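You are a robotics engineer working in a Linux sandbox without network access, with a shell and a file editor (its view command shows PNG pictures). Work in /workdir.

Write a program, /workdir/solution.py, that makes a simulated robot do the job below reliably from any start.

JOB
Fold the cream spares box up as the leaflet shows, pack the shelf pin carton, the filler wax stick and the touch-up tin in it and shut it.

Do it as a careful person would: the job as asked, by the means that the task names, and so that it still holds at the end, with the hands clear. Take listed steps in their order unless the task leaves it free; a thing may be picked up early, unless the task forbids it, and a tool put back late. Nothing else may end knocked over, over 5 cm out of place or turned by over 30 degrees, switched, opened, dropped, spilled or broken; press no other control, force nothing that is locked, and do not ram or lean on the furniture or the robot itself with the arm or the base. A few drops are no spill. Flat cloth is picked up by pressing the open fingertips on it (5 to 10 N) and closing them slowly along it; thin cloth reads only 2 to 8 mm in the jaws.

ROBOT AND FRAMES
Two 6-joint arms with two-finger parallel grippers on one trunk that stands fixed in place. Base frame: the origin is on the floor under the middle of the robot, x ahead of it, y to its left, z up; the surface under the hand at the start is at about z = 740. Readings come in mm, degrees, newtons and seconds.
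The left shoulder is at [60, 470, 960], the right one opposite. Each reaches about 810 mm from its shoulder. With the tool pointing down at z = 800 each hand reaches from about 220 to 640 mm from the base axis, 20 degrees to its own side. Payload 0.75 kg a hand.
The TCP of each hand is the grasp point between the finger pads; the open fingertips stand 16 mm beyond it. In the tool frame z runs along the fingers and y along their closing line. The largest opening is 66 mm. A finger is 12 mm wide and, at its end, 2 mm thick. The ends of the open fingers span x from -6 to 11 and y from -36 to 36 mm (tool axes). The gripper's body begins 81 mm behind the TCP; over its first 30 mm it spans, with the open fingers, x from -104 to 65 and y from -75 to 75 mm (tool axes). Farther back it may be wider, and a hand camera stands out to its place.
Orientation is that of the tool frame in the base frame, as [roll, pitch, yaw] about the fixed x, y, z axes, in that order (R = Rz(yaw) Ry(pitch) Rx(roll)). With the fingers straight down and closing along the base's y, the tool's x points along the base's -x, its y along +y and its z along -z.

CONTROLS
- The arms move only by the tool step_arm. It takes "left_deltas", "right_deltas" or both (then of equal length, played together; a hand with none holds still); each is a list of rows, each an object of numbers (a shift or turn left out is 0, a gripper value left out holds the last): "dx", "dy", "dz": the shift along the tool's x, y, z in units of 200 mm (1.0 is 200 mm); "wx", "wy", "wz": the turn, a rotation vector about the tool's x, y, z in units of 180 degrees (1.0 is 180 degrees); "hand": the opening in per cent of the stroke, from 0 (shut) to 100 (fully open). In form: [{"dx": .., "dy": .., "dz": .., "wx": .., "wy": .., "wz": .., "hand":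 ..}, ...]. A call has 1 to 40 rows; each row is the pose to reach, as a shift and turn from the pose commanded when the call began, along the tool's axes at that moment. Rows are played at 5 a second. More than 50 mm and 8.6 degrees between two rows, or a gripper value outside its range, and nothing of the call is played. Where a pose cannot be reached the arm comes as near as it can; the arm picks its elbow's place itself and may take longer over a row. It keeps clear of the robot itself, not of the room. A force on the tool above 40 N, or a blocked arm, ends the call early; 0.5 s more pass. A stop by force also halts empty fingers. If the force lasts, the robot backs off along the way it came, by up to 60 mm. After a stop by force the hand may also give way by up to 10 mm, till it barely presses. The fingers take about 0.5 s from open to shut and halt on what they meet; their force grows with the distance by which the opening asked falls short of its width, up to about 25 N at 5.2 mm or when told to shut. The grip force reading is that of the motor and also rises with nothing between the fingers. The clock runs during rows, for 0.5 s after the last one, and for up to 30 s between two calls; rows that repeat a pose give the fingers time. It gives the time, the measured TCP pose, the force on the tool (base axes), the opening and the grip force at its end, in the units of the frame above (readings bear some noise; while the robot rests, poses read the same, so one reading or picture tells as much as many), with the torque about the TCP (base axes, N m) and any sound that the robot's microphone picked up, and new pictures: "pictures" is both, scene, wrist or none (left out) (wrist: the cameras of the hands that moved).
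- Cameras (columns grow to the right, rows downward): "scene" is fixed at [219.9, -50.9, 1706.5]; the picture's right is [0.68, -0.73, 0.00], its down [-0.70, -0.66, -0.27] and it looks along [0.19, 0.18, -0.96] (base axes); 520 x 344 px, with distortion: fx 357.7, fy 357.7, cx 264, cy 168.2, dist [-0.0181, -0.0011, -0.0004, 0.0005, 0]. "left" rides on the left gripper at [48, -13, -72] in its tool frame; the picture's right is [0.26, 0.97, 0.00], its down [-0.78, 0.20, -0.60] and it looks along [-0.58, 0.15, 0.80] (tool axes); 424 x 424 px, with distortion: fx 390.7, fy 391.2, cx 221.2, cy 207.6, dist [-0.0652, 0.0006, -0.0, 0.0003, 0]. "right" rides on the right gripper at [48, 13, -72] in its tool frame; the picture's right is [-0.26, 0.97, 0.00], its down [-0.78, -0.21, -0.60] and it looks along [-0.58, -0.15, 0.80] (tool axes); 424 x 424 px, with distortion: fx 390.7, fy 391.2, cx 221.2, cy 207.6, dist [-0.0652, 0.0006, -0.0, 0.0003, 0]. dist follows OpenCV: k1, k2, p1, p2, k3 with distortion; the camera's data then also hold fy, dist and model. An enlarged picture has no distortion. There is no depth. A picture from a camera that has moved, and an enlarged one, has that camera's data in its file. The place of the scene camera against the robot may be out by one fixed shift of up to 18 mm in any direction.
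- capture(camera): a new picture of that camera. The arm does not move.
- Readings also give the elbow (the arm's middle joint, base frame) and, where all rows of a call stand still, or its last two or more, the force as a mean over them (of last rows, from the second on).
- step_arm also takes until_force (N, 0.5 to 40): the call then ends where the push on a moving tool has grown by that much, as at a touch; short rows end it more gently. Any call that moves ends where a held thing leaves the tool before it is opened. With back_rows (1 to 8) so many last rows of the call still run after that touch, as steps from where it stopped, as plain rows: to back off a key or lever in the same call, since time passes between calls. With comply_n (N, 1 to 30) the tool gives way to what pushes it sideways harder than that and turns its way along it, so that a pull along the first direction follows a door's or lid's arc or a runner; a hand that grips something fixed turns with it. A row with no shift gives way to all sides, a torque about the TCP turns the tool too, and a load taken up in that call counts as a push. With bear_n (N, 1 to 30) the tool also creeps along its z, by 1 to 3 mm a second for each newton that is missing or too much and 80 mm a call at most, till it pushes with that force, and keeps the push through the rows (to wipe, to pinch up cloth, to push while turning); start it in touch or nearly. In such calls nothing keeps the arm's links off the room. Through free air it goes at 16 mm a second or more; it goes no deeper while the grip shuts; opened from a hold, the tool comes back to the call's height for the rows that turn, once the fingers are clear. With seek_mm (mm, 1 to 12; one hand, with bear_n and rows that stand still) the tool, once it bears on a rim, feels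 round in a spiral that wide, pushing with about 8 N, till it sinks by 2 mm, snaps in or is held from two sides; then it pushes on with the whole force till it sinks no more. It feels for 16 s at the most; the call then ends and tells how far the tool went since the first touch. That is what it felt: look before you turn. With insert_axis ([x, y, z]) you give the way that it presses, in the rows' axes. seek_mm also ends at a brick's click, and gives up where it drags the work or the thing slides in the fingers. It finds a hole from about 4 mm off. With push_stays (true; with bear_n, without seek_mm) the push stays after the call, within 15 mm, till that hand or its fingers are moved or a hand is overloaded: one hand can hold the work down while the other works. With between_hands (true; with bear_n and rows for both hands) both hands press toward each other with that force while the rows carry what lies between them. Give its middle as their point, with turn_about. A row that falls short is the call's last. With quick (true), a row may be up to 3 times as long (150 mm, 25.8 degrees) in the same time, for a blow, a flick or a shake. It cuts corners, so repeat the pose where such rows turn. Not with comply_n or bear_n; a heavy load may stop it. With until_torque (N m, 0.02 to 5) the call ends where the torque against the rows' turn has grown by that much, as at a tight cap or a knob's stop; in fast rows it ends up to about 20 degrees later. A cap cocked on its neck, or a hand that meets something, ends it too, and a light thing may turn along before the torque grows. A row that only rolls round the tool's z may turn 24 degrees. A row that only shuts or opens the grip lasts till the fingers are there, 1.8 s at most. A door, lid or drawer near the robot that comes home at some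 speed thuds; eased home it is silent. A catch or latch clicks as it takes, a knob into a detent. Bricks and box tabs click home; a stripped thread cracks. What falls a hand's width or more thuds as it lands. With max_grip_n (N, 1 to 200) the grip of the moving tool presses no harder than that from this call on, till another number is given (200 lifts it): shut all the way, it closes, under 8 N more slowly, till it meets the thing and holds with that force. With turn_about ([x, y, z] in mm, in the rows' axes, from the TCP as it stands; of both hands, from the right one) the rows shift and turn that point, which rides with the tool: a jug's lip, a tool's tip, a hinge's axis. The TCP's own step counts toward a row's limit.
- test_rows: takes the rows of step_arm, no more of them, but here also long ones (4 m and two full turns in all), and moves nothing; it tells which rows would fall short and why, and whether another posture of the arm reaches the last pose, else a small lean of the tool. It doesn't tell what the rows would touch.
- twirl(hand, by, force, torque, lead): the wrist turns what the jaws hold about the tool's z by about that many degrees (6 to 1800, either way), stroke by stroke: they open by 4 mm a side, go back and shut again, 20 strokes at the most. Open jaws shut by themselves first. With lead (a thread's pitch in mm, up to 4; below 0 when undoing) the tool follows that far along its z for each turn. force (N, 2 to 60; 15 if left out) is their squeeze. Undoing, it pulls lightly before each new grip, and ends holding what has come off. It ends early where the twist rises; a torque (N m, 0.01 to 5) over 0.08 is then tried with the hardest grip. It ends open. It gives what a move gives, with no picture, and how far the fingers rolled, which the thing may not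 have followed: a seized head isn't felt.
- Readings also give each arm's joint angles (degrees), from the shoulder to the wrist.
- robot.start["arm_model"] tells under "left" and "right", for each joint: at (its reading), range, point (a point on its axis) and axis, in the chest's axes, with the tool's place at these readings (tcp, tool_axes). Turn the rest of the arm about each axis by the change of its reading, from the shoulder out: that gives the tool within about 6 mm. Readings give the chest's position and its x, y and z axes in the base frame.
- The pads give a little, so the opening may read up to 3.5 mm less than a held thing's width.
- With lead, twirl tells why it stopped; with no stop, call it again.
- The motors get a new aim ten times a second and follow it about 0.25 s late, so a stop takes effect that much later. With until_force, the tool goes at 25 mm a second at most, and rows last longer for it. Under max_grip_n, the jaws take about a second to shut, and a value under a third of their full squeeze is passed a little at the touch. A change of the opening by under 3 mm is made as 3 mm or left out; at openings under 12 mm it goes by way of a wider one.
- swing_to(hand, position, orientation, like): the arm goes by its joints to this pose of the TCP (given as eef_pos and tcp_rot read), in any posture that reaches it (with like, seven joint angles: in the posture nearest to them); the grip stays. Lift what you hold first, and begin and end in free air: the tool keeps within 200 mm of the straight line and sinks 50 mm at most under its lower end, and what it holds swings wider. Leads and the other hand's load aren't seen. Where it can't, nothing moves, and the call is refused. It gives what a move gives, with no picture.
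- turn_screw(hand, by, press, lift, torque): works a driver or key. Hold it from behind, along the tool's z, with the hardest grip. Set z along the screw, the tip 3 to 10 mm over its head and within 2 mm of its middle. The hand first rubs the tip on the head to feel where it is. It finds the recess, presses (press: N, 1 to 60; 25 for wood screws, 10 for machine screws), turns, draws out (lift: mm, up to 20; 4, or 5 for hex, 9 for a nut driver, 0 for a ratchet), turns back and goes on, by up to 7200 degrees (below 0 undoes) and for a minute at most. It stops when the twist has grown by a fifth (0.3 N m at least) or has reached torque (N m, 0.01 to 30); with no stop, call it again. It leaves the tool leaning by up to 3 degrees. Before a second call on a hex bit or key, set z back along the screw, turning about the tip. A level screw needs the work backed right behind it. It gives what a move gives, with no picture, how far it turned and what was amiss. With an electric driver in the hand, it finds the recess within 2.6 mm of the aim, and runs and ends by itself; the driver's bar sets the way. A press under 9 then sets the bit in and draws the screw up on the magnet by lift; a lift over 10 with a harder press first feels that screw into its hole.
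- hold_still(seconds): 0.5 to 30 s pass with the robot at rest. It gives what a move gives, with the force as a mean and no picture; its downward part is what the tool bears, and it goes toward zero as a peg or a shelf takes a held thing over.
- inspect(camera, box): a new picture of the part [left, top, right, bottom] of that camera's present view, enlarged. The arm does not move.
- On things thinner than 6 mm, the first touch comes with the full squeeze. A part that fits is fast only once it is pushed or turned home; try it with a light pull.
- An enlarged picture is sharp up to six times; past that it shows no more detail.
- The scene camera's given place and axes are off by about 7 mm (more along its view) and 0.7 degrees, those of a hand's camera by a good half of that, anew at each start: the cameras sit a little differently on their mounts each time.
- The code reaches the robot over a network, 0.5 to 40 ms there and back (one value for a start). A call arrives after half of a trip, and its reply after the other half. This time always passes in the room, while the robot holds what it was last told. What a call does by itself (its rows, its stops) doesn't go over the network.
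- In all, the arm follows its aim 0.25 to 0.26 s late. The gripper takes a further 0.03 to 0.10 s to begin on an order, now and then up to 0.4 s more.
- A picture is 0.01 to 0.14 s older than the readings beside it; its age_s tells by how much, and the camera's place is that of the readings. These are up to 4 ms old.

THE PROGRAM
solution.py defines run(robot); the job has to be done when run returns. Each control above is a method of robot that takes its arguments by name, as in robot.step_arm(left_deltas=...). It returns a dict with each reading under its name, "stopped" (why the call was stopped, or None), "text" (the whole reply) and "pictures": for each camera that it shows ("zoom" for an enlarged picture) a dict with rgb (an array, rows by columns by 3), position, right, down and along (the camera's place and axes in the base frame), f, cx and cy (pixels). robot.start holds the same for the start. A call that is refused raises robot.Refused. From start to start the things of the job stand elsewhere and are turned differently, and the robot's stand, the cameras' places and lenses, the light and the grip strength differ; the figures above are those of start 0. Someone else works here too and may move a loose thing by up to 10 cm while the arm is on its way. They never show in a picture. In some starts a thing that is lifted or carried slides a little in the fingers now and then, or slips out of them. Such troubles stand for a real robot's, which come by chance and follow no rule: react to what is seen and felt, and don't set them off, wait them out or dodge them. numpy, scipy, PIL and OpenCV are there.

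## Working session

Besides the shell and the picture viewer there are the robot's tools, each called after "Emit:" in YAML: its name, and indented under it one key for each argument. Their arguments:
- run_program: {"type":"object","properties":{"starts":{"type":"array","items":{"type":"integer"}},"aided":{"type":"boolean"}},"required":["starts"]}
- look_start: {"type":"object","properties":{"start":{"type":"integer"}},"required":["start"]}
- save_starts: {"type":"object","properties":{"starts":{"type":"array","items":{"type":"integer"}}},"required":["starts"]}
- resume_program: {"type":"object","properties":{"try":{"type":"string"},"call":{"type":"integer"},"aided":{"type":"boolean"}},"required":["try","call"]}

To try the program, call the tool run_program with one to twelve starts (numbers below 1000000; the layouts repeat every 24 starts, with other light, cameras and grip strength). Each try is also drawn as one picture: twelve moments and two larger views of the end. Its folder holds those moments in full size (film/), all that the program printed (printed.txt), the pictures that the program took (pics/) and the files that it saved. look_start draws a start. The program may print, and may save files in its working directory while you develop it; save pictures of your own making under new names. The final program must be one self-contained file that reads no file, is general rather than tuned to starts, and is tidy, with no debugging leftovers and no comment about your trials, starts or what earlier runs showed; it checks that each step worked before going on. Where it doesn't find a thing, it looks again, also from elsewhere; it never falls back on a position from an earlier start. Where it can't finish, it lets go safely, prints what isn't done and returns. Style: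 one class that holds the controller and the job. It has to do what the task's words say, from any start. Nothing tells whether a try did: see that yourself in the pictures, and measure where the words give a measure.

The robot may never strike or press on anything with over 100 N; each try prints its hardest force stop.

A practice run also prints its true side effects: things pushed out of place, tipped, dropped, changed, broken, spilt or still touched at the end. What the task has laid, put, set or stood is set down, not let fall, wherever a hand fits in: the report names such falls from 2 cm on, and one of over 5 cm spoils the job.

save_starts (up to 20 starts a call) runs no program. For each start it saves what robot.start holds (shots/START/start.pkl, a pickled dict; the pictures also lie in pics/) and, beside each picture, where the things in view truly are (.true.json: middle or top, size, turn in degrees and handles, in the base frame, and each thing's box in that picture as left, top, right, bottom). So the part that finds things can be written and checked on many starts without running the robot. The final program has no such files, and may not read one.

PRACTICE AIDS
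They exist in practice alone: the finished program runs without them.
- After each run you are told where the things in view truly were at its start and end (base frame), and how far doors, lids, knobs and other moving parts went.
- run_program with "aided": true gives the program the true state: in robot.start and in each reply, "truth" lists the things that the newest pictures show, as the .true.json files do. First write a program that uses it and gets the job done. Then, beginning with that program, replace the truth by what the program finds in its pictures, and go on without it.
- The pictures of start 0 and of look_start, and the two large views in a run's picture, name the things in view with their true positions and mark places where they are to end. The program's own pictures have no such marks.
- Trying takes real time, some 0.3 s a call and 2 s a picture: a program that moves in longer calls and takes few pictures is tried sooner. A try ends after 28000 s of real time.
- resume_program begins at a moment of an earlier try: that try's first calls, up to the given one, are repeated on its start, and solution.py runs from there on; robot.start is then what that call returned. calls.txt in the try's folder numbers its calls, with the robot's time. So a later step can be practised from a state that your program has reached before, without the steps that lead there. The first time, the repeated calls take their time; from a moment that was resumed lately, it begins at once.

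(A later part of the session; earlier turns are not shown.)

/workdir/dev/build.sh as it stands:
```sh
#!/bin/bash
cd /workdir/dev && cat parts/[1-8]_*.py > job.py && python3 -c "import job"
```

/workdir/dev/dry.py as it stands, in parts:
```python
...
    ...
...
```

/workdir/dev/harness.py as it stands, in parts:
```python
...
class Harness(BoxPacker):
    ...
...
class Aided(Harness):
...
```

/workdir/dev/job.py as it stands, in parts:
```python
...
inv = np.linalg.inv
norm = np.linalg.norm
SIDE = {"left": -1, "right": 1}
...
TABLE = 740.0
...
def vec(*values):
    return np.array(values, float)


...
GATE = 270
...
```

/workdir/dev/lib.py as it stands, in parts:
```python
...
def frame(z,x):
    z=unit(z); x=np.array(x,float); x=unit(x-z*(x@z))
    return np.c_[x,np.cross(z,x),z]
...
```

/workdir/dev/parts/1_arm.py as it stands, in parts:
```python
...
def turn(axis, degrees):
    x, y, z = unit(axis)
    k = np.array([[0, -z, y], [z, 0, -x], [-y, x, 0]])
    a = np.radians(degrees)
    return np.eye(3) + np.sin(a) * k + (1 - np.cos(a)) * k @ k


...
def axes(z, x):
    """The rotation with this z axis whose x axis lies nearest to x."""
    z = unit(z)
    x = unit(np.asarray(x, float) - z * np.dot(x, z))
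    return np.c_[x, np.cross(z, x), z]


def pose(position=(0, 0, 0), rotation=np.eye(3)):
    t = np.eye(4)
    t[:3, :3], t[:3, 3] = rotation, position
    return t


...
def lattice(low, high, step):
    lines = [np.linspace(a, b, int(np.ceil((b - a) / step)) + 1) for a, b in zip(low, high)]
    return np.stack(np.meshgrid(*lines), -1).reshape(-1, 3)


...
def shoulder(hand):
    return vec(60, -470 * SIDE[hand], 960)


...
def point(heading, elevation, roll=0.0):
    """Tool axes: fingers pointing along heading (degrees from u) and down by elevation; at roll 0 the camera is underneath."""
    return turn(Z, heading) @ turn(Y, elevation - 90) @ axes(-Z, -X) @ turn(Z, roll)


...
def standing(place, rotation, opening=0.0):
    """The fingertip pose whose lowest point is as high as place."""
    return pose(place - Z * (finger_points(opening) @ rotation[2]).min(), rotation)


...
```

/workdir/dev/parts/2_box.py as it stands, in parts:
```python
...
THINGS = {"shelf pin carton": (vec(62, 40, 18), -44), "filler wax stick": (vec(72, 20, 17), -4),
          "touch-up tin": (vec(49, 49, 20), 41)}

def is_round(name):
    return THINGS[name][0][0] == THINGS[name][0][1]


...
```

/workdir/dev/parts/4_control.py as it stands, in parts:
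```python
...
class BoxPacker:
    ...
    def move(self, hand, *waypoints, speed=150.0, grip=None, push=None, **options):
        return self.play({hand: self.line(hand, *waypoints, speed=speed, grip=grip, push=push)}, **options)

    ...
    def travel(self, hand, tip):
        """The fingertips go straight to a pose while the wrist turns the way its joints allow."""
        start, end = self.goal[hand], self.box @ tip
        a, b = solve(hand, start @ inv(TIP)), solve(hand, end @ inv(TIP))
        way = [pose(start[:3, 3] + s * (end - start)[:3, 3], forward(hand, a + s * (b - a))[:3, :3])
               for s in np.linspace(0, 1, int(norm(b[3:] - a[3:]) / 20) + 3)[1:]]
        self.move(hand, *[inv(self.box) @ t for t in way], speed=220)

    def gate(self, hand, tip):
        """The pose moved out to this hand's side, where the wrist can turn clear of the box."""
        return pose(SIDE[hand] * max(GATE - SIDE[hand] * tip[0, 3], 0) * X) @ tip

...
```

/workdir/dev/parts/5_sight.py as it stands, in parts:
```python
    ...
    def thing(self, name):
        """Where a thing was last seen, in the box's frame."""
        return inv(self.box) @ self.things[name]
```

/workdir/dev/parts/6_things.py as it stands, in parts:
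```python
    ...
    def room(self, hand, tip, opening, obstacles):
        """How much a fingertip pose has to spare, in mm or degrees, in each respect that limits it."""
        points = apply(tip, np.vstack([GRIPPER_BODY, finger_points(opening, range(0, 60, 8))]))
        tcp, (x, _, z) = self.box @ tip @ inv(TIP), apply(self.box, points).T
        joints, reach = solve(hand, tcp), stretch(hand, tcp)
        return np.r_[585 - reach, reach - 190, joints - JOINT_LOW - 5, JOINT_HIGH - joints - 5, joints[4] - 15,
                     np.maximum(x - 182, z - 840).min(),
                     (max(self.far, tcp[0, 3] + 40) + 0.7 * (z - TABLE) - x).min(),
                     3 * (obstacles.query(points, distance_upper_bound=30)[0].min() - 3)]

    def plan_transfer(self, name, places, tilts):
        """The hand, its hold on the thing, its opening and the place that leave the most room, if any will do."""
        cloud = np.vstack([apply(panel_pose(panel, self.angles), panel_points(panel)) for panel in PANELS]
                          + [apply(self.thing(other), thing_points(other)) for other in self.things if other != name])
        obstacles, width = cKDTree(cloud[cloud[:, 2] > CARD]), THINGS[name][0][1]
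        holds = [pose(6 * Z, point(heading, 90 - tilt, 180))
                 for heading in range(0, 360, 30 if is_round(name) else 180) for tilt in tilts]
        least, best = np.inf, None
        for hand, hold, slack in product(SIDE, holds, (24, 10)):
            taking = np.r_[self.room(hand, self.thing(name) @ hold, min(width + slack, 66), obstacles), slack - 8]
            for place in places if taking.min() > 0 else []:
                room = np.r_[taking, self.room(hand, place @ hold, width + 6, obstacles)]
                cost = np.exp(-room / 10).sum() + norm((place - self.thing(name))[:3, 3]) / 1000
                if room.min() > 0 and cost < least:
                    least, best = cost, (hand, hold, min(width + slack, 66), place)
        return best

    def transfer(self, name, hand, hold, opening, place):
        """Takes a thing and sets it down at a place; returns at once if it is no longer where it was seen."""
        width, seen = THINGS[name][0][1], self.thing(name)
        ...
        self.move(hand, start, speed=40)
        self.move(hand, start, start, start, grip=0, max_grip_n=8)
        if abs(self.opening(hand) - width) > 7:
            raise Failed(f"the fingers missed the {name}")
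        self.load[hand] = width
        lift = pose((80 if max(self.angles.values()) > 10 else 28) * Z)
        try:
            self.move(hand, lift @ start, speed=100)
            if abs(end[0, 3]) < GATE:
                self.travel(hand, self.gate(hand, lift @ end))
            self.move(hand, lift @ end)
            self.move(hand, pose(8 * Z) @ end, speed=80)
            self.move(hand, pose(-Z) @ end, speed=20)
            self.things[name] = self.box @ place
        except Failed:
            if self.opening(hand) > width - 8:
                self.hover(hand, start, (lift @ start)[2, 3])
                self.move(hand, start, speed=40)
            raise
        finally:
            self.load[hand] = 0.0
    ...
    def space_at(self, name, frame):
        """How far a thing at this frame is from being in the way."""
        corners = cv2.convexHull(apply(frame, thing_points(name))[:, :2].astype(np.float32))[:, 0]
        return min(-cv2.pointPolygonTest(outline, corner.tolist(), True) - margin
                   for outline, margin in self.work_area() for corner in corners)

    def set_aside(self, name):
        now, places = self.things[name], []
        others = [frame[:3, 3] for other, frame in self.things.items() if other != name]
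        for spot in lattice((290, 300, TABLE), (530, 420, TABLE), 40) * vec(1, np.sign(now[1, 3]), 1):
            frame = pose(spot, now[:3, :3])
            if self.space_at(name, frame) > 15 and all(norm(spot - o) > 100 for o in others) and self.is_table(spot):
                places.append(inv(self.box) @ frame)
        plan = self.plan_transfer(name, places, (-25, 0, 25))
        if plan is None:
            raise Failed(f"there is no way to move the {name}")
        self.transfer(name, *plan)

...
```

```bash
            s.checkpoint(); s.log('DONE',s.step,name,'x',count[0],*[f'{SHORT[k]}={v:.0f}' for k,v in s.known.items() if abs(v-a0.get(k,0))>1.5],'box',s.box[:2,3],rotvec(s.box[:3,:3])[2])
    def checkpoint(s):
        r=s.call('hold_still',seconds=0.5)
        pickle.dump({k:v for k,v in s.__dict__.items() if not k.startswith('_') and k not in('robot','readings')},open(f'ck_{s.n}_s{s.step}_{s._key(r)}.pkl','wb'))
    def survey(s):
        if s.resumed: return
        super().survey()
        if s.raw_box is not None: s.gauge=s.box@inv(s.raw_box); s.log('gauge',apply(s.gauge,s.raw_box[:3,3])-s.raw_box[:3,3],rotvec(s.gauge[:3,:3]))
        s.checkpoint(); s.log('DONE survey')
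    def steps(s): return super().steps()[s.step:s.stop_after]
    def main(s,f=None):
        try: (f or s.work)()
        except Exception as e: s.log('! CRASH',traceback.format_exc(limit=-2))
        pickle.dump(s._rec,open('rec.pkl','wb')); pickle.dump(s._moves,open('moves.pkl','wb')); s.log('END step',s.step,'real time',time.time()-s._t0,'cpu',time.process_time())
class Aided(Harness):
    def window(s,points):
        p=s.scene_picture; px=project(p,s.scene_fix@camera_pose(p),points)
        return np.r_[np.maximum(px.min(0)-12,0),np.minimum(px.max(0)+12,(520,344))]
    def locate(s,*names):
        if getattr(s,'_seen',None)!=len(s._moves):
            s.tag=('locate',s.n,names)
            s.look('scene',s.window(np.vstack([apply(s.box@panel_pose(n,a),PANELS[n][2]) for n in PANELS for a in(s.angles,s.known)]))); s.look('left'); s.look('right'); s._seen=len(s._moves)
        s.box=s.true_box(); s.angles.update(s.known)
    def find_thing(s,name):
        s.tag=('find',s.n,name); s.look('scene')
        for n in s.items: s.things[n]=s.true_thing(n)
        s.look('scene',s.window(apply(s.things[name],lattice((-40,-40,0),(40,40,0),80))))
        s.log('thing',name,s.thing(name)[:3,3],rotvec(s.thing(name)[:3,:3])[2],'tilt',s.items[name]['tilt'])
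    def sight_thing(s,name,hand):
        s.tag=('sight',s.n,name); s.look(hand); s.things[name]=s.true_thing(name); return True
    def is_table(s,spot): return True
E
cat > dry.py <<'E'
"""Dry run without the simulator: clearance and reach along every move."""
import sys,json,glob,traceback
from clear import *
from harness import where
class R:
    class Refused(Exception): pass
class Dry(BoxPacker):
    def __init__(s,n,limit):
        import pickle; r=R(); r.start=pickle.load(open(f'/workdir/shots/{n}/start.pkl','rb')); super().__init__(r); s.limit=limit
        t={x['name']:x for x in json.load(open(f'/workdir/shots/{n}/pics/000_scene.true.json'))}
        f=lambda x:pose((*x['centre'][:2],740),turn(Z,x['yaw'])); s.box=f(t['cream spares box']); s.things={k:f(t[k]) for k in THINGS}; s.far=apply(s.box,BLANK_EDGES[:,0])[:,0].max()+40; s.out={}; s.on=False; s.held=0
    def check(s,goal,grip):
        if not s.on: return
        for k,v in clearances({h:inv(s.box)@goal[h] for h in SIDE},{h:int(grip[h]/6)*6 for h in SIDE},s.angles,s.box,s.limit).items():
            d=s.out.setdefault(where(),{}); d[k]=min(v,d.get(k,99))
    def swing(s,h,tip):
        a,b=solve(h,s.goal[h]@inv(TIP)),solve(h,tip@inv(TIP))
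        for k in np.linspace(0,1,9): s.check({**s.goal,h:forward(h,a+k*(b-a))@TIP},s.grip)
        s.goal[h]=tip
    def play(s,paths,**k):
        N=max(map(len,paths.values()))
        for i in sorted({*range(1,N,2),N-1}):
            for h,p in paths.items(): s.goal[h],s.push[h],s.grip[h]=p[min(i,len(p)-1)]
            s.check(s.goal,s.grip)
    def tcp(s,h): return s.goal[h]@inv(TIP)
    def opening(s,h): return s.held
    def wait(s,t): pass
    def survey(s):
        for h in SIDE: s.park(h)
        s.on=True
    def locate(s,*n): pass
    def find_thing(s,n): s.held=THINGS[n][0][1]
    def sight_thing(s,n,h): return True
    def is_table(s,p): return True
    def transfer(s,n,h,hold,o,place): s.plans=getattr(s,'plans',[])+[f"{n.split()[-1]}>{(s.box@place)[:2,3].round().astype(int).tolist() if abs(place[0,3])>99 else h[0]}"]; super().transfer(n,h,hold,o,place)
    def pry(s,h,n,*a): super().pry(h,n,*a); s.angles[n]=20
    def sweep(s,h,n,*a):
        super().sweep(h,n,*a); s.angles.update({h+' outer wall':50} if 'inner' in n else {n:88,'left front ear':-19,'right front ear':-19} if n=='front wall' else {n:100 if 'front' in n else 90})
    def crease_back_wall(s): super().crease_back_wall(); s.angles['back wall']=35
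    def roll_side(s,h): s.angles.update(side_angles(h,90,180)); super().roll_side(h)
    def seat_side(s,h): super().seat_side(h); s.clicks+=2
    def crease_tuck(s): super().crease_tuck(); s.angles['tuck flap']=64
    def crease_wing(s,h): s.angles[h+' lid wing']=90; super().crease_wing(h)
    def is_bent(s,n,a):
        if n=='lid' and a<70: s.angles.update({'lid':90,'tuck flap':90})
        return s.angles[n]>a
    def steps(s): return super().steps()
if __name__=='__main__':
    only=sys.argv[2] if len(sys.argv)>2 else ''
    for n in eval(sys.argv[1]):
        d=Dry(n,int(sys.argv[3]) if len(sys.argv)>3 else 5)
        if only:
            c=d.check; d.check=lambda *a:c(*a) if re.search(only,where(9)) else None
        import io,contextlib; o=io.StringIO()
        with contextlib.redirect_stdout(o): d.work()
        print(n,*d.plans,o.getvalue().replace('The box is folded, packed and shut.','').strip()[:150])
        for k,v in d.out.items(): print('  ',k,' '.join(f'{a}={b}' for a,b in v.items()))
E
time python3 dry.py [18]
```

```text
Traceback (most recent call last):
  File "/workdir/dev/dry.py", line 51, in <module>
    d=Dry(n,int(sys.argv[3]) if len(sys.argv)>3 else 5)
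  File "/workdir/dev/dry.py", line 10, in __init__
    t={x['name']:x for x in json.load(open(f'/workdir/shots/{n}/pics/000_scene.true.json'))}
       ~^^^^^^^^
TypeError: string indices must be integers, not 'str'

real	0m0.484s
user	0m0.645s
sys	0m0.040s
```

```bash
cd /workdir/dev && sed -i "s/000_scene.true.json'))}/000_scene.true.json'))['things']}/" dry.py && export OMP_NUM_THREADS=1 && time python3 dry.py [18]
```

```text
18 carton>[330, 340] stick>[490, 340] tin>[290, -340] carton>l stick>[490, 340] stick>[490, 340] stick>[490, 340] stick>[490, 340] Stopped: could not pack the filler wax stick. Not done: pack the filler wax stick; pack the touch-up tin; fold the tuck flap; fold the left lid wing; 
   crease_back_wall r.d405-tuck flap=0 r.d405-lid=0
   carry_by_ear/carry_box r.finger-right lid wing=0
   crease_front_wall/sweep l.plate=-6
   crease_front_ear/sweep l.finger-left front ear=1 r.finger-right front ear=1
   fold_side/lift_back_wall r.finger-right front ear=0
   fold_side/roll_side/travel r.finger-right front ear=0
   fold_side/roll_side r.finger-right front ear=0 l.finger-left wall top=3 l.finger-left outer wall=0 l.finger-left front ear=-1 l.finger-left inner wall=-1 r.finger-right outer wall=0
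   pack/transfer l.finger-left front ear=5
real	0m6.108s
user	0m6.060s
sys	0m0.044s
```

```bash
cd /workdir/dev && sed -i 's/width + 6/width + 4/; s/\.min() - 3)\]/.min() - 1)]/' parts/6_things.py && sed -i 's/(vec(49, 49, 20), 41)/(vec(49, 49, 20), 40)/' parts/2_box.py && ./build.sh && export OMP_NUM_THREADS=1 && python3 dry.py [18] 'pack|tuck|wing|lid' 8; time python3 dry.py 'range(24)' 'transfer|drag' 4
```

```text
18 carton>[330, 340] stick>[490, 340] tin>[290, -340] carton>l stick>l tin>r 
   pack/transfer l.finger-left front ear=5 r.finger-right front ear=6
   crease_tuck/holding_front_wall r.finger-front wall=-1
   crease_tuck/hover r.finger-front wall=-1
   crease_tuck r.finger-front wall=-1
   crease_wing/holding_front_wall r.finger-front wall=-1 l.finger-front wall=-1
   crease_wing/hover r.finger-front wall=-1 l.finger-front wall=-1
   crease_wing r.finger-front wall=-1 l.finger-left lid wing=0 l.finger-lid=0 l.finger-front wall=-1 r.finger-lid=0 r.finger-right lid wing=0
   shut_lid/press/hover r.finger-right lid wing=2
   shut_lid l.finger-tuck flap=0 l.rail-tuck flap=1
   shut_lid/withdraw l.finger-tuck flap=3
0 tin>[490, -300] carton>l stick>l tin>r Traceback (most recent call last):
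  File "/workdir/dev/dry.py", line 56, in <module>
    print(n,*d.plans,o.getvalue().replace('The box is folded, packed and shut.','').strip()[:150])
             ^^^^^^^
AttributeError: 'Dry' object has no attribute 'plans'. Did you mean: 'play'?

real	0m1.958s
user	0m1.900s
sys	0m0.056s
```

```bash
cd /workdir/dev && python3 - <<'E'
p='parts/6_things.py'; s=open(p).read()
a=s.index('        holds = [pose(6'); b=s.index('        return best')
s=s[:a]+'''        least, best = np.inf, None
        for hand, heading, (tilt, cant), slack in product(SIDE, range(0, 360, 30 if is_round(name) else 180), slants, (24, 10)):
            opening = min(width + slack, 66)
            hold = standing((2.5 if cant else 4) * Z, point(heading, 90 - tilt, 180) @ turn(X, cant), opening)
            taking = np.r_[self.room(hand, self.thing(name) @ hold, opening, obstacles), slack - 8, 20 - abs(cant),
                           5 * (13 - hold[2, 3])]
            for place in places if taking.min() > 0 else []:
                room = np.r_[taking, self.room(hand, place @ hold, width + 4, obstacles)]
                cost = np.exp(-room / 10).sum() + norm((place - self.thing(name))[:3, 3]) / 1000
                if room.min() > 0 and cost < least:
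                    least, best = cost, (hand, hold, opening, place)
'''+s[b:]
s=s.replace('places, tilts)','places, slants)').replace('(-25, 0, 25))','list(product((-40, -20, 0, 20, 40), (-15, 0, 15))))').replace('(20,))','[(20, 0)])')
open(p,'w').write(s)
E
./build.sh; sed -i 's/\*d.plans/*getattr(d,"plans",[])/' dry.py; export OMP_NUM_THREADS=1; time python3 dry.py 'range(24)' 'transfer|drag' 4
```

```text
0 tin>[490, -300] carton>l stick>l tin>r 
1 carton>[530, 300] stick>[330, 340] carton>l stick>l tin>r 
2 carton>[530, 300] stick>[370, 340] carton>l stick>l tin>r 
3 carton>[530, 300] carton>[530, 300] carton>[530, 300] carton>[530, 300] carton>[530, 300] Stopped: could not pack the shelf pin carton. Not done: pack the shelf pin carton; pack the filler wax stick; pack the touch-up tin; fold the tuck fla
4 carton>[370, 340] stick>[530, 300] carton>l stick>l tin>r 
   pack/transfer r.rail-tuck flap=-1 r.rail-right lid wing=0 r.rail-lid=0
5 carton>[370, 340] carton>[370, 340] carton>[370, 340] carton>[370, 340] Stopped: could not pack the shelf pin carton. Not done: pack the shelf pin carton; pack the filler wax stick; pack the touch-up tin; fold the tuck fla
6 stick>[450, 340] carton>[330, 340] carton>l stick>l tin>r 
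7 tin>[490, -300] carton>l stick>[530, 380] stick>[530, 380] stick>[530, 380] stick>[530, 380] Stopped: could not pack the filler wax stick. Not done: pack the filler wax stick; pack the touch-up tin; fold the tuck flap; fold the left lid wing; 
8 carton>[370, 340] tin>[370, -340] carton>[370, 340] carton>[370, 340] carton>[370, 340] carton>[370, 340] Stopped: could not pack the shelf pin carton. Not done: pack the shelf pin carton; pack the filler wax stick; pack the touch-up tin; fold the tuck fla
9 carton>[330, 340] stick>[450, 300] tin>[410, -340] carton>l stick>l tin>r 
10 tin>[490, -300] carton>l stick>l tin>r 
11 carton>[370, 340] stick>[530, 300] carton>l stick>l tin>r 
   pack/transfer r.rail-tuck flap=0 r.rail-lid=0 r.d405-left wall top=0
12 carton>[530, 300] stick>[290, 300] tin>[330, -340] carton>l stick>[290, 300] stick>[290, 300] stick>[290, 300] stick>[290, 300] Stopped: could not pack the filler wax stick. Not done: pack the filler wax stick; pack the touch-up tin; fold the tuck flap; fold the left lid wing; 
13 carton>[490, 340] carton>l stick>l tin>r 
14 carton>[490, 340] tin>[530, -300] carton>l stick>[530, 300] stick>l tin>r 
15 carton>[370, 340] stick>[490, 340] tin>[370, -340] carton>l stick>l tin>r 
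16 carton>l stick>l tin>r 
17 tin>[370, -340] carton>l stick>l tin>r 
   pack/transfer r.rail-tuck flap=-1 r.rail-right lid wing=0 r.rail-lid=0
18 carton>[330, 340] stick>[490, 340] tin>[290, -340] carton>l stick>l tin>r 
19 carton>[330, 340] stick>[490, 340] carton>l stick>l tin>r 
   pack/transfer l.plate=2
20 carton>[530, 300] tin>[370, -340] carton>[530, 300] carton>[530, 300] carton>[530, 300] carton>[530, 300] Stopped: could not pack the shelf pin carton. Not done: pack the shelf pin carton; pack the filler wax stick; pack the touch-up tin; fold the tuck fla
   drag_blank/press r.plate=0
   drag_blank r.plate=0
21 stick>[490, 340] tin>[410, -340] carton>[290, 340] carton>[290, 340] carton>[290, 340] carton>[290, 340] Stopped: could not pack the shelf pin carton. Not done: pack the shelf pin carton; pack the filler wax stick; pack the touch-up tin; fold the tuck fla
22 carton>[330, 340] carton>l stick>l tin>r 
   pack/transfer r.rail-tuck flap=1 r.wrist-tuck flap=1 r.rail-lid=-1 r.d405-right lid wing=-1 r.wrist-right lid wing=-1 r.finger-right wall top=4 r.wrist-lid=0 r.finger-right inner wall=4 r.finger-right front ear=0 r.finger-lid=0
23 tin>[330, -340] carton>[290, 420] carton>l stick>l tin>r 
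real	1m7.924s
user	1m7.813s
sys	0m0.080s
```

```bash
cd /workdir/dev && python3 - <<'E'
p='parts/6_things.py'; s=open(p).read()
s=s.replace('''            for place in places if taking.min() > 0 else []:
''','''            for place in places if taking.min() > 0 else []:
                place = place @ pose(rotation=turn(Z, -heading))
''')
s=s.replace('''            if abs(end[0, 3]) < GATE:
                self.travel(hand, self.gate(hand, lift @ end))
            self.move(hand, lift @ end)
            self.move(hand, pose(8 * Z) @ end, speed=80)
''','''            self.travel(hand, self.gate(hand, lift @ end) if norm(place[:2, 3]) < 100 else lift @ end)
            self.move(hand, lift @ end, pose(8 * Z) @ end, speed=110)
''')
a=s.index('        now, places = self.things'); b=s.index('        plan = self.plan_transfer(name, places')
s=s[:a]+'''        side, places = "left" if self.things[name][1, 3] > 0 else "right", []
        others = [frame[:3, 3] for other, frame in self.things.items() if other != name]
        for spot in lattice((330, 300, TABLE), (530, 420, TABLE), 40) * vec(1, -SIDE[side], 1):
            frames = [pose(spot, turn(Z, yaw) @ axes(Z, spot - shoulder(side))) for yaw in (-90, 90)]
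            if self.space_at(name, frames[0]) > 15 and all(norm(spot - o) > 100 for o in others) and self.is_table(spot):
                places += [inv(self.box) @ frame for frame in frames]
'''+s[b:]
s=s.replace('[(20, 0)])','[(18, 0)])')
open(p,'w').write(s)
E
./build.sh; export OMP_NUM_THREADS=1; (python3 dry.py 'range(12)' 'transfer|drag' 4 > ../tmp/d1 & python3 dry.py 'range(12,24)' 'transfer|drag' 4 > ../tmp/d2; wait); cat ../tmp/d1 ../tmp/d2
```

```text
0 tin>[490, -300] carton>l stick>l tin>r 
1 carton>[410, 340] stick>[330, 420] carton>l stick>l tin>r 
2 carton>[450, 340] stick>[330, 340] carton>l stick>l tin>r 
3 carton>[530, 300] carton>l stick>l tin>r 
4 carton>[410, 340] stick>[530, 300] carton>l stick>l tin>r 
5 carton>l stick>l tin>r 
6 stick>[450, 340] carton>l stick>l tin>r 
7 tin>[490, -300] carton>l stick>[530, 380] stick>l tin>r 
8 carton>[370, 340] tin>[410, -340] carton>l stick>l tin>r 
9 carton>[330, 340] stick>[450, 340] tin>[450, -340] carton>l stick>l tin>r 
10 tin>[490, -300] carton>l stick>l tin>r 
11 carton>[330, 340] stick>[450, 340] carton>l stick>l tin>r 
12 carton>[490, 340] stick>[330, 340] tin>[330, -340] carton>l stick>l tin>r 
13 carton>[490, 340] carton>l stick>l tin>r 
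14 carton>[490, 340] tin>[490, -300] carton>l stick>[450, 340] stick>l tin>r 
15 carton>[410, 340] stick>[530, 300] tin>[410, -340] carton>l stick>l tin>r 
16 carton>l stick>l tin>r 
17 tin>[410, -340] carton>l stick>l tin>r 
18 carton>[330, 340] stick>[490, 340] tin>[330, -340] carton>l stick>l tin>r 
19 carton>[370, 340] stick>[490, 340] carton>l stick>l tin>r 
20 carton>[530, 300] tin>[410, -340] carton>l stick>l tin>r 
   drag_blank/press r.plate=0
   drag_blank r.plate=0
21 stick>[490, 340] tin>[490, -300] carton>l stick>l tin>r 
22 carton>[330, 340] carton>l stick>l tin>r 
23 tin>[330, -340] carton>l stick>l tin>r 
   pack/transfer l.plate=3
```

```bash
cd /workdir && cat > solution.py <<'E'
import sys; sys.path.insert(0,'/workdir/dev')
from harness import *
def run(robot):
    Aided(robot).main()
E
```

```text
(no output)
```

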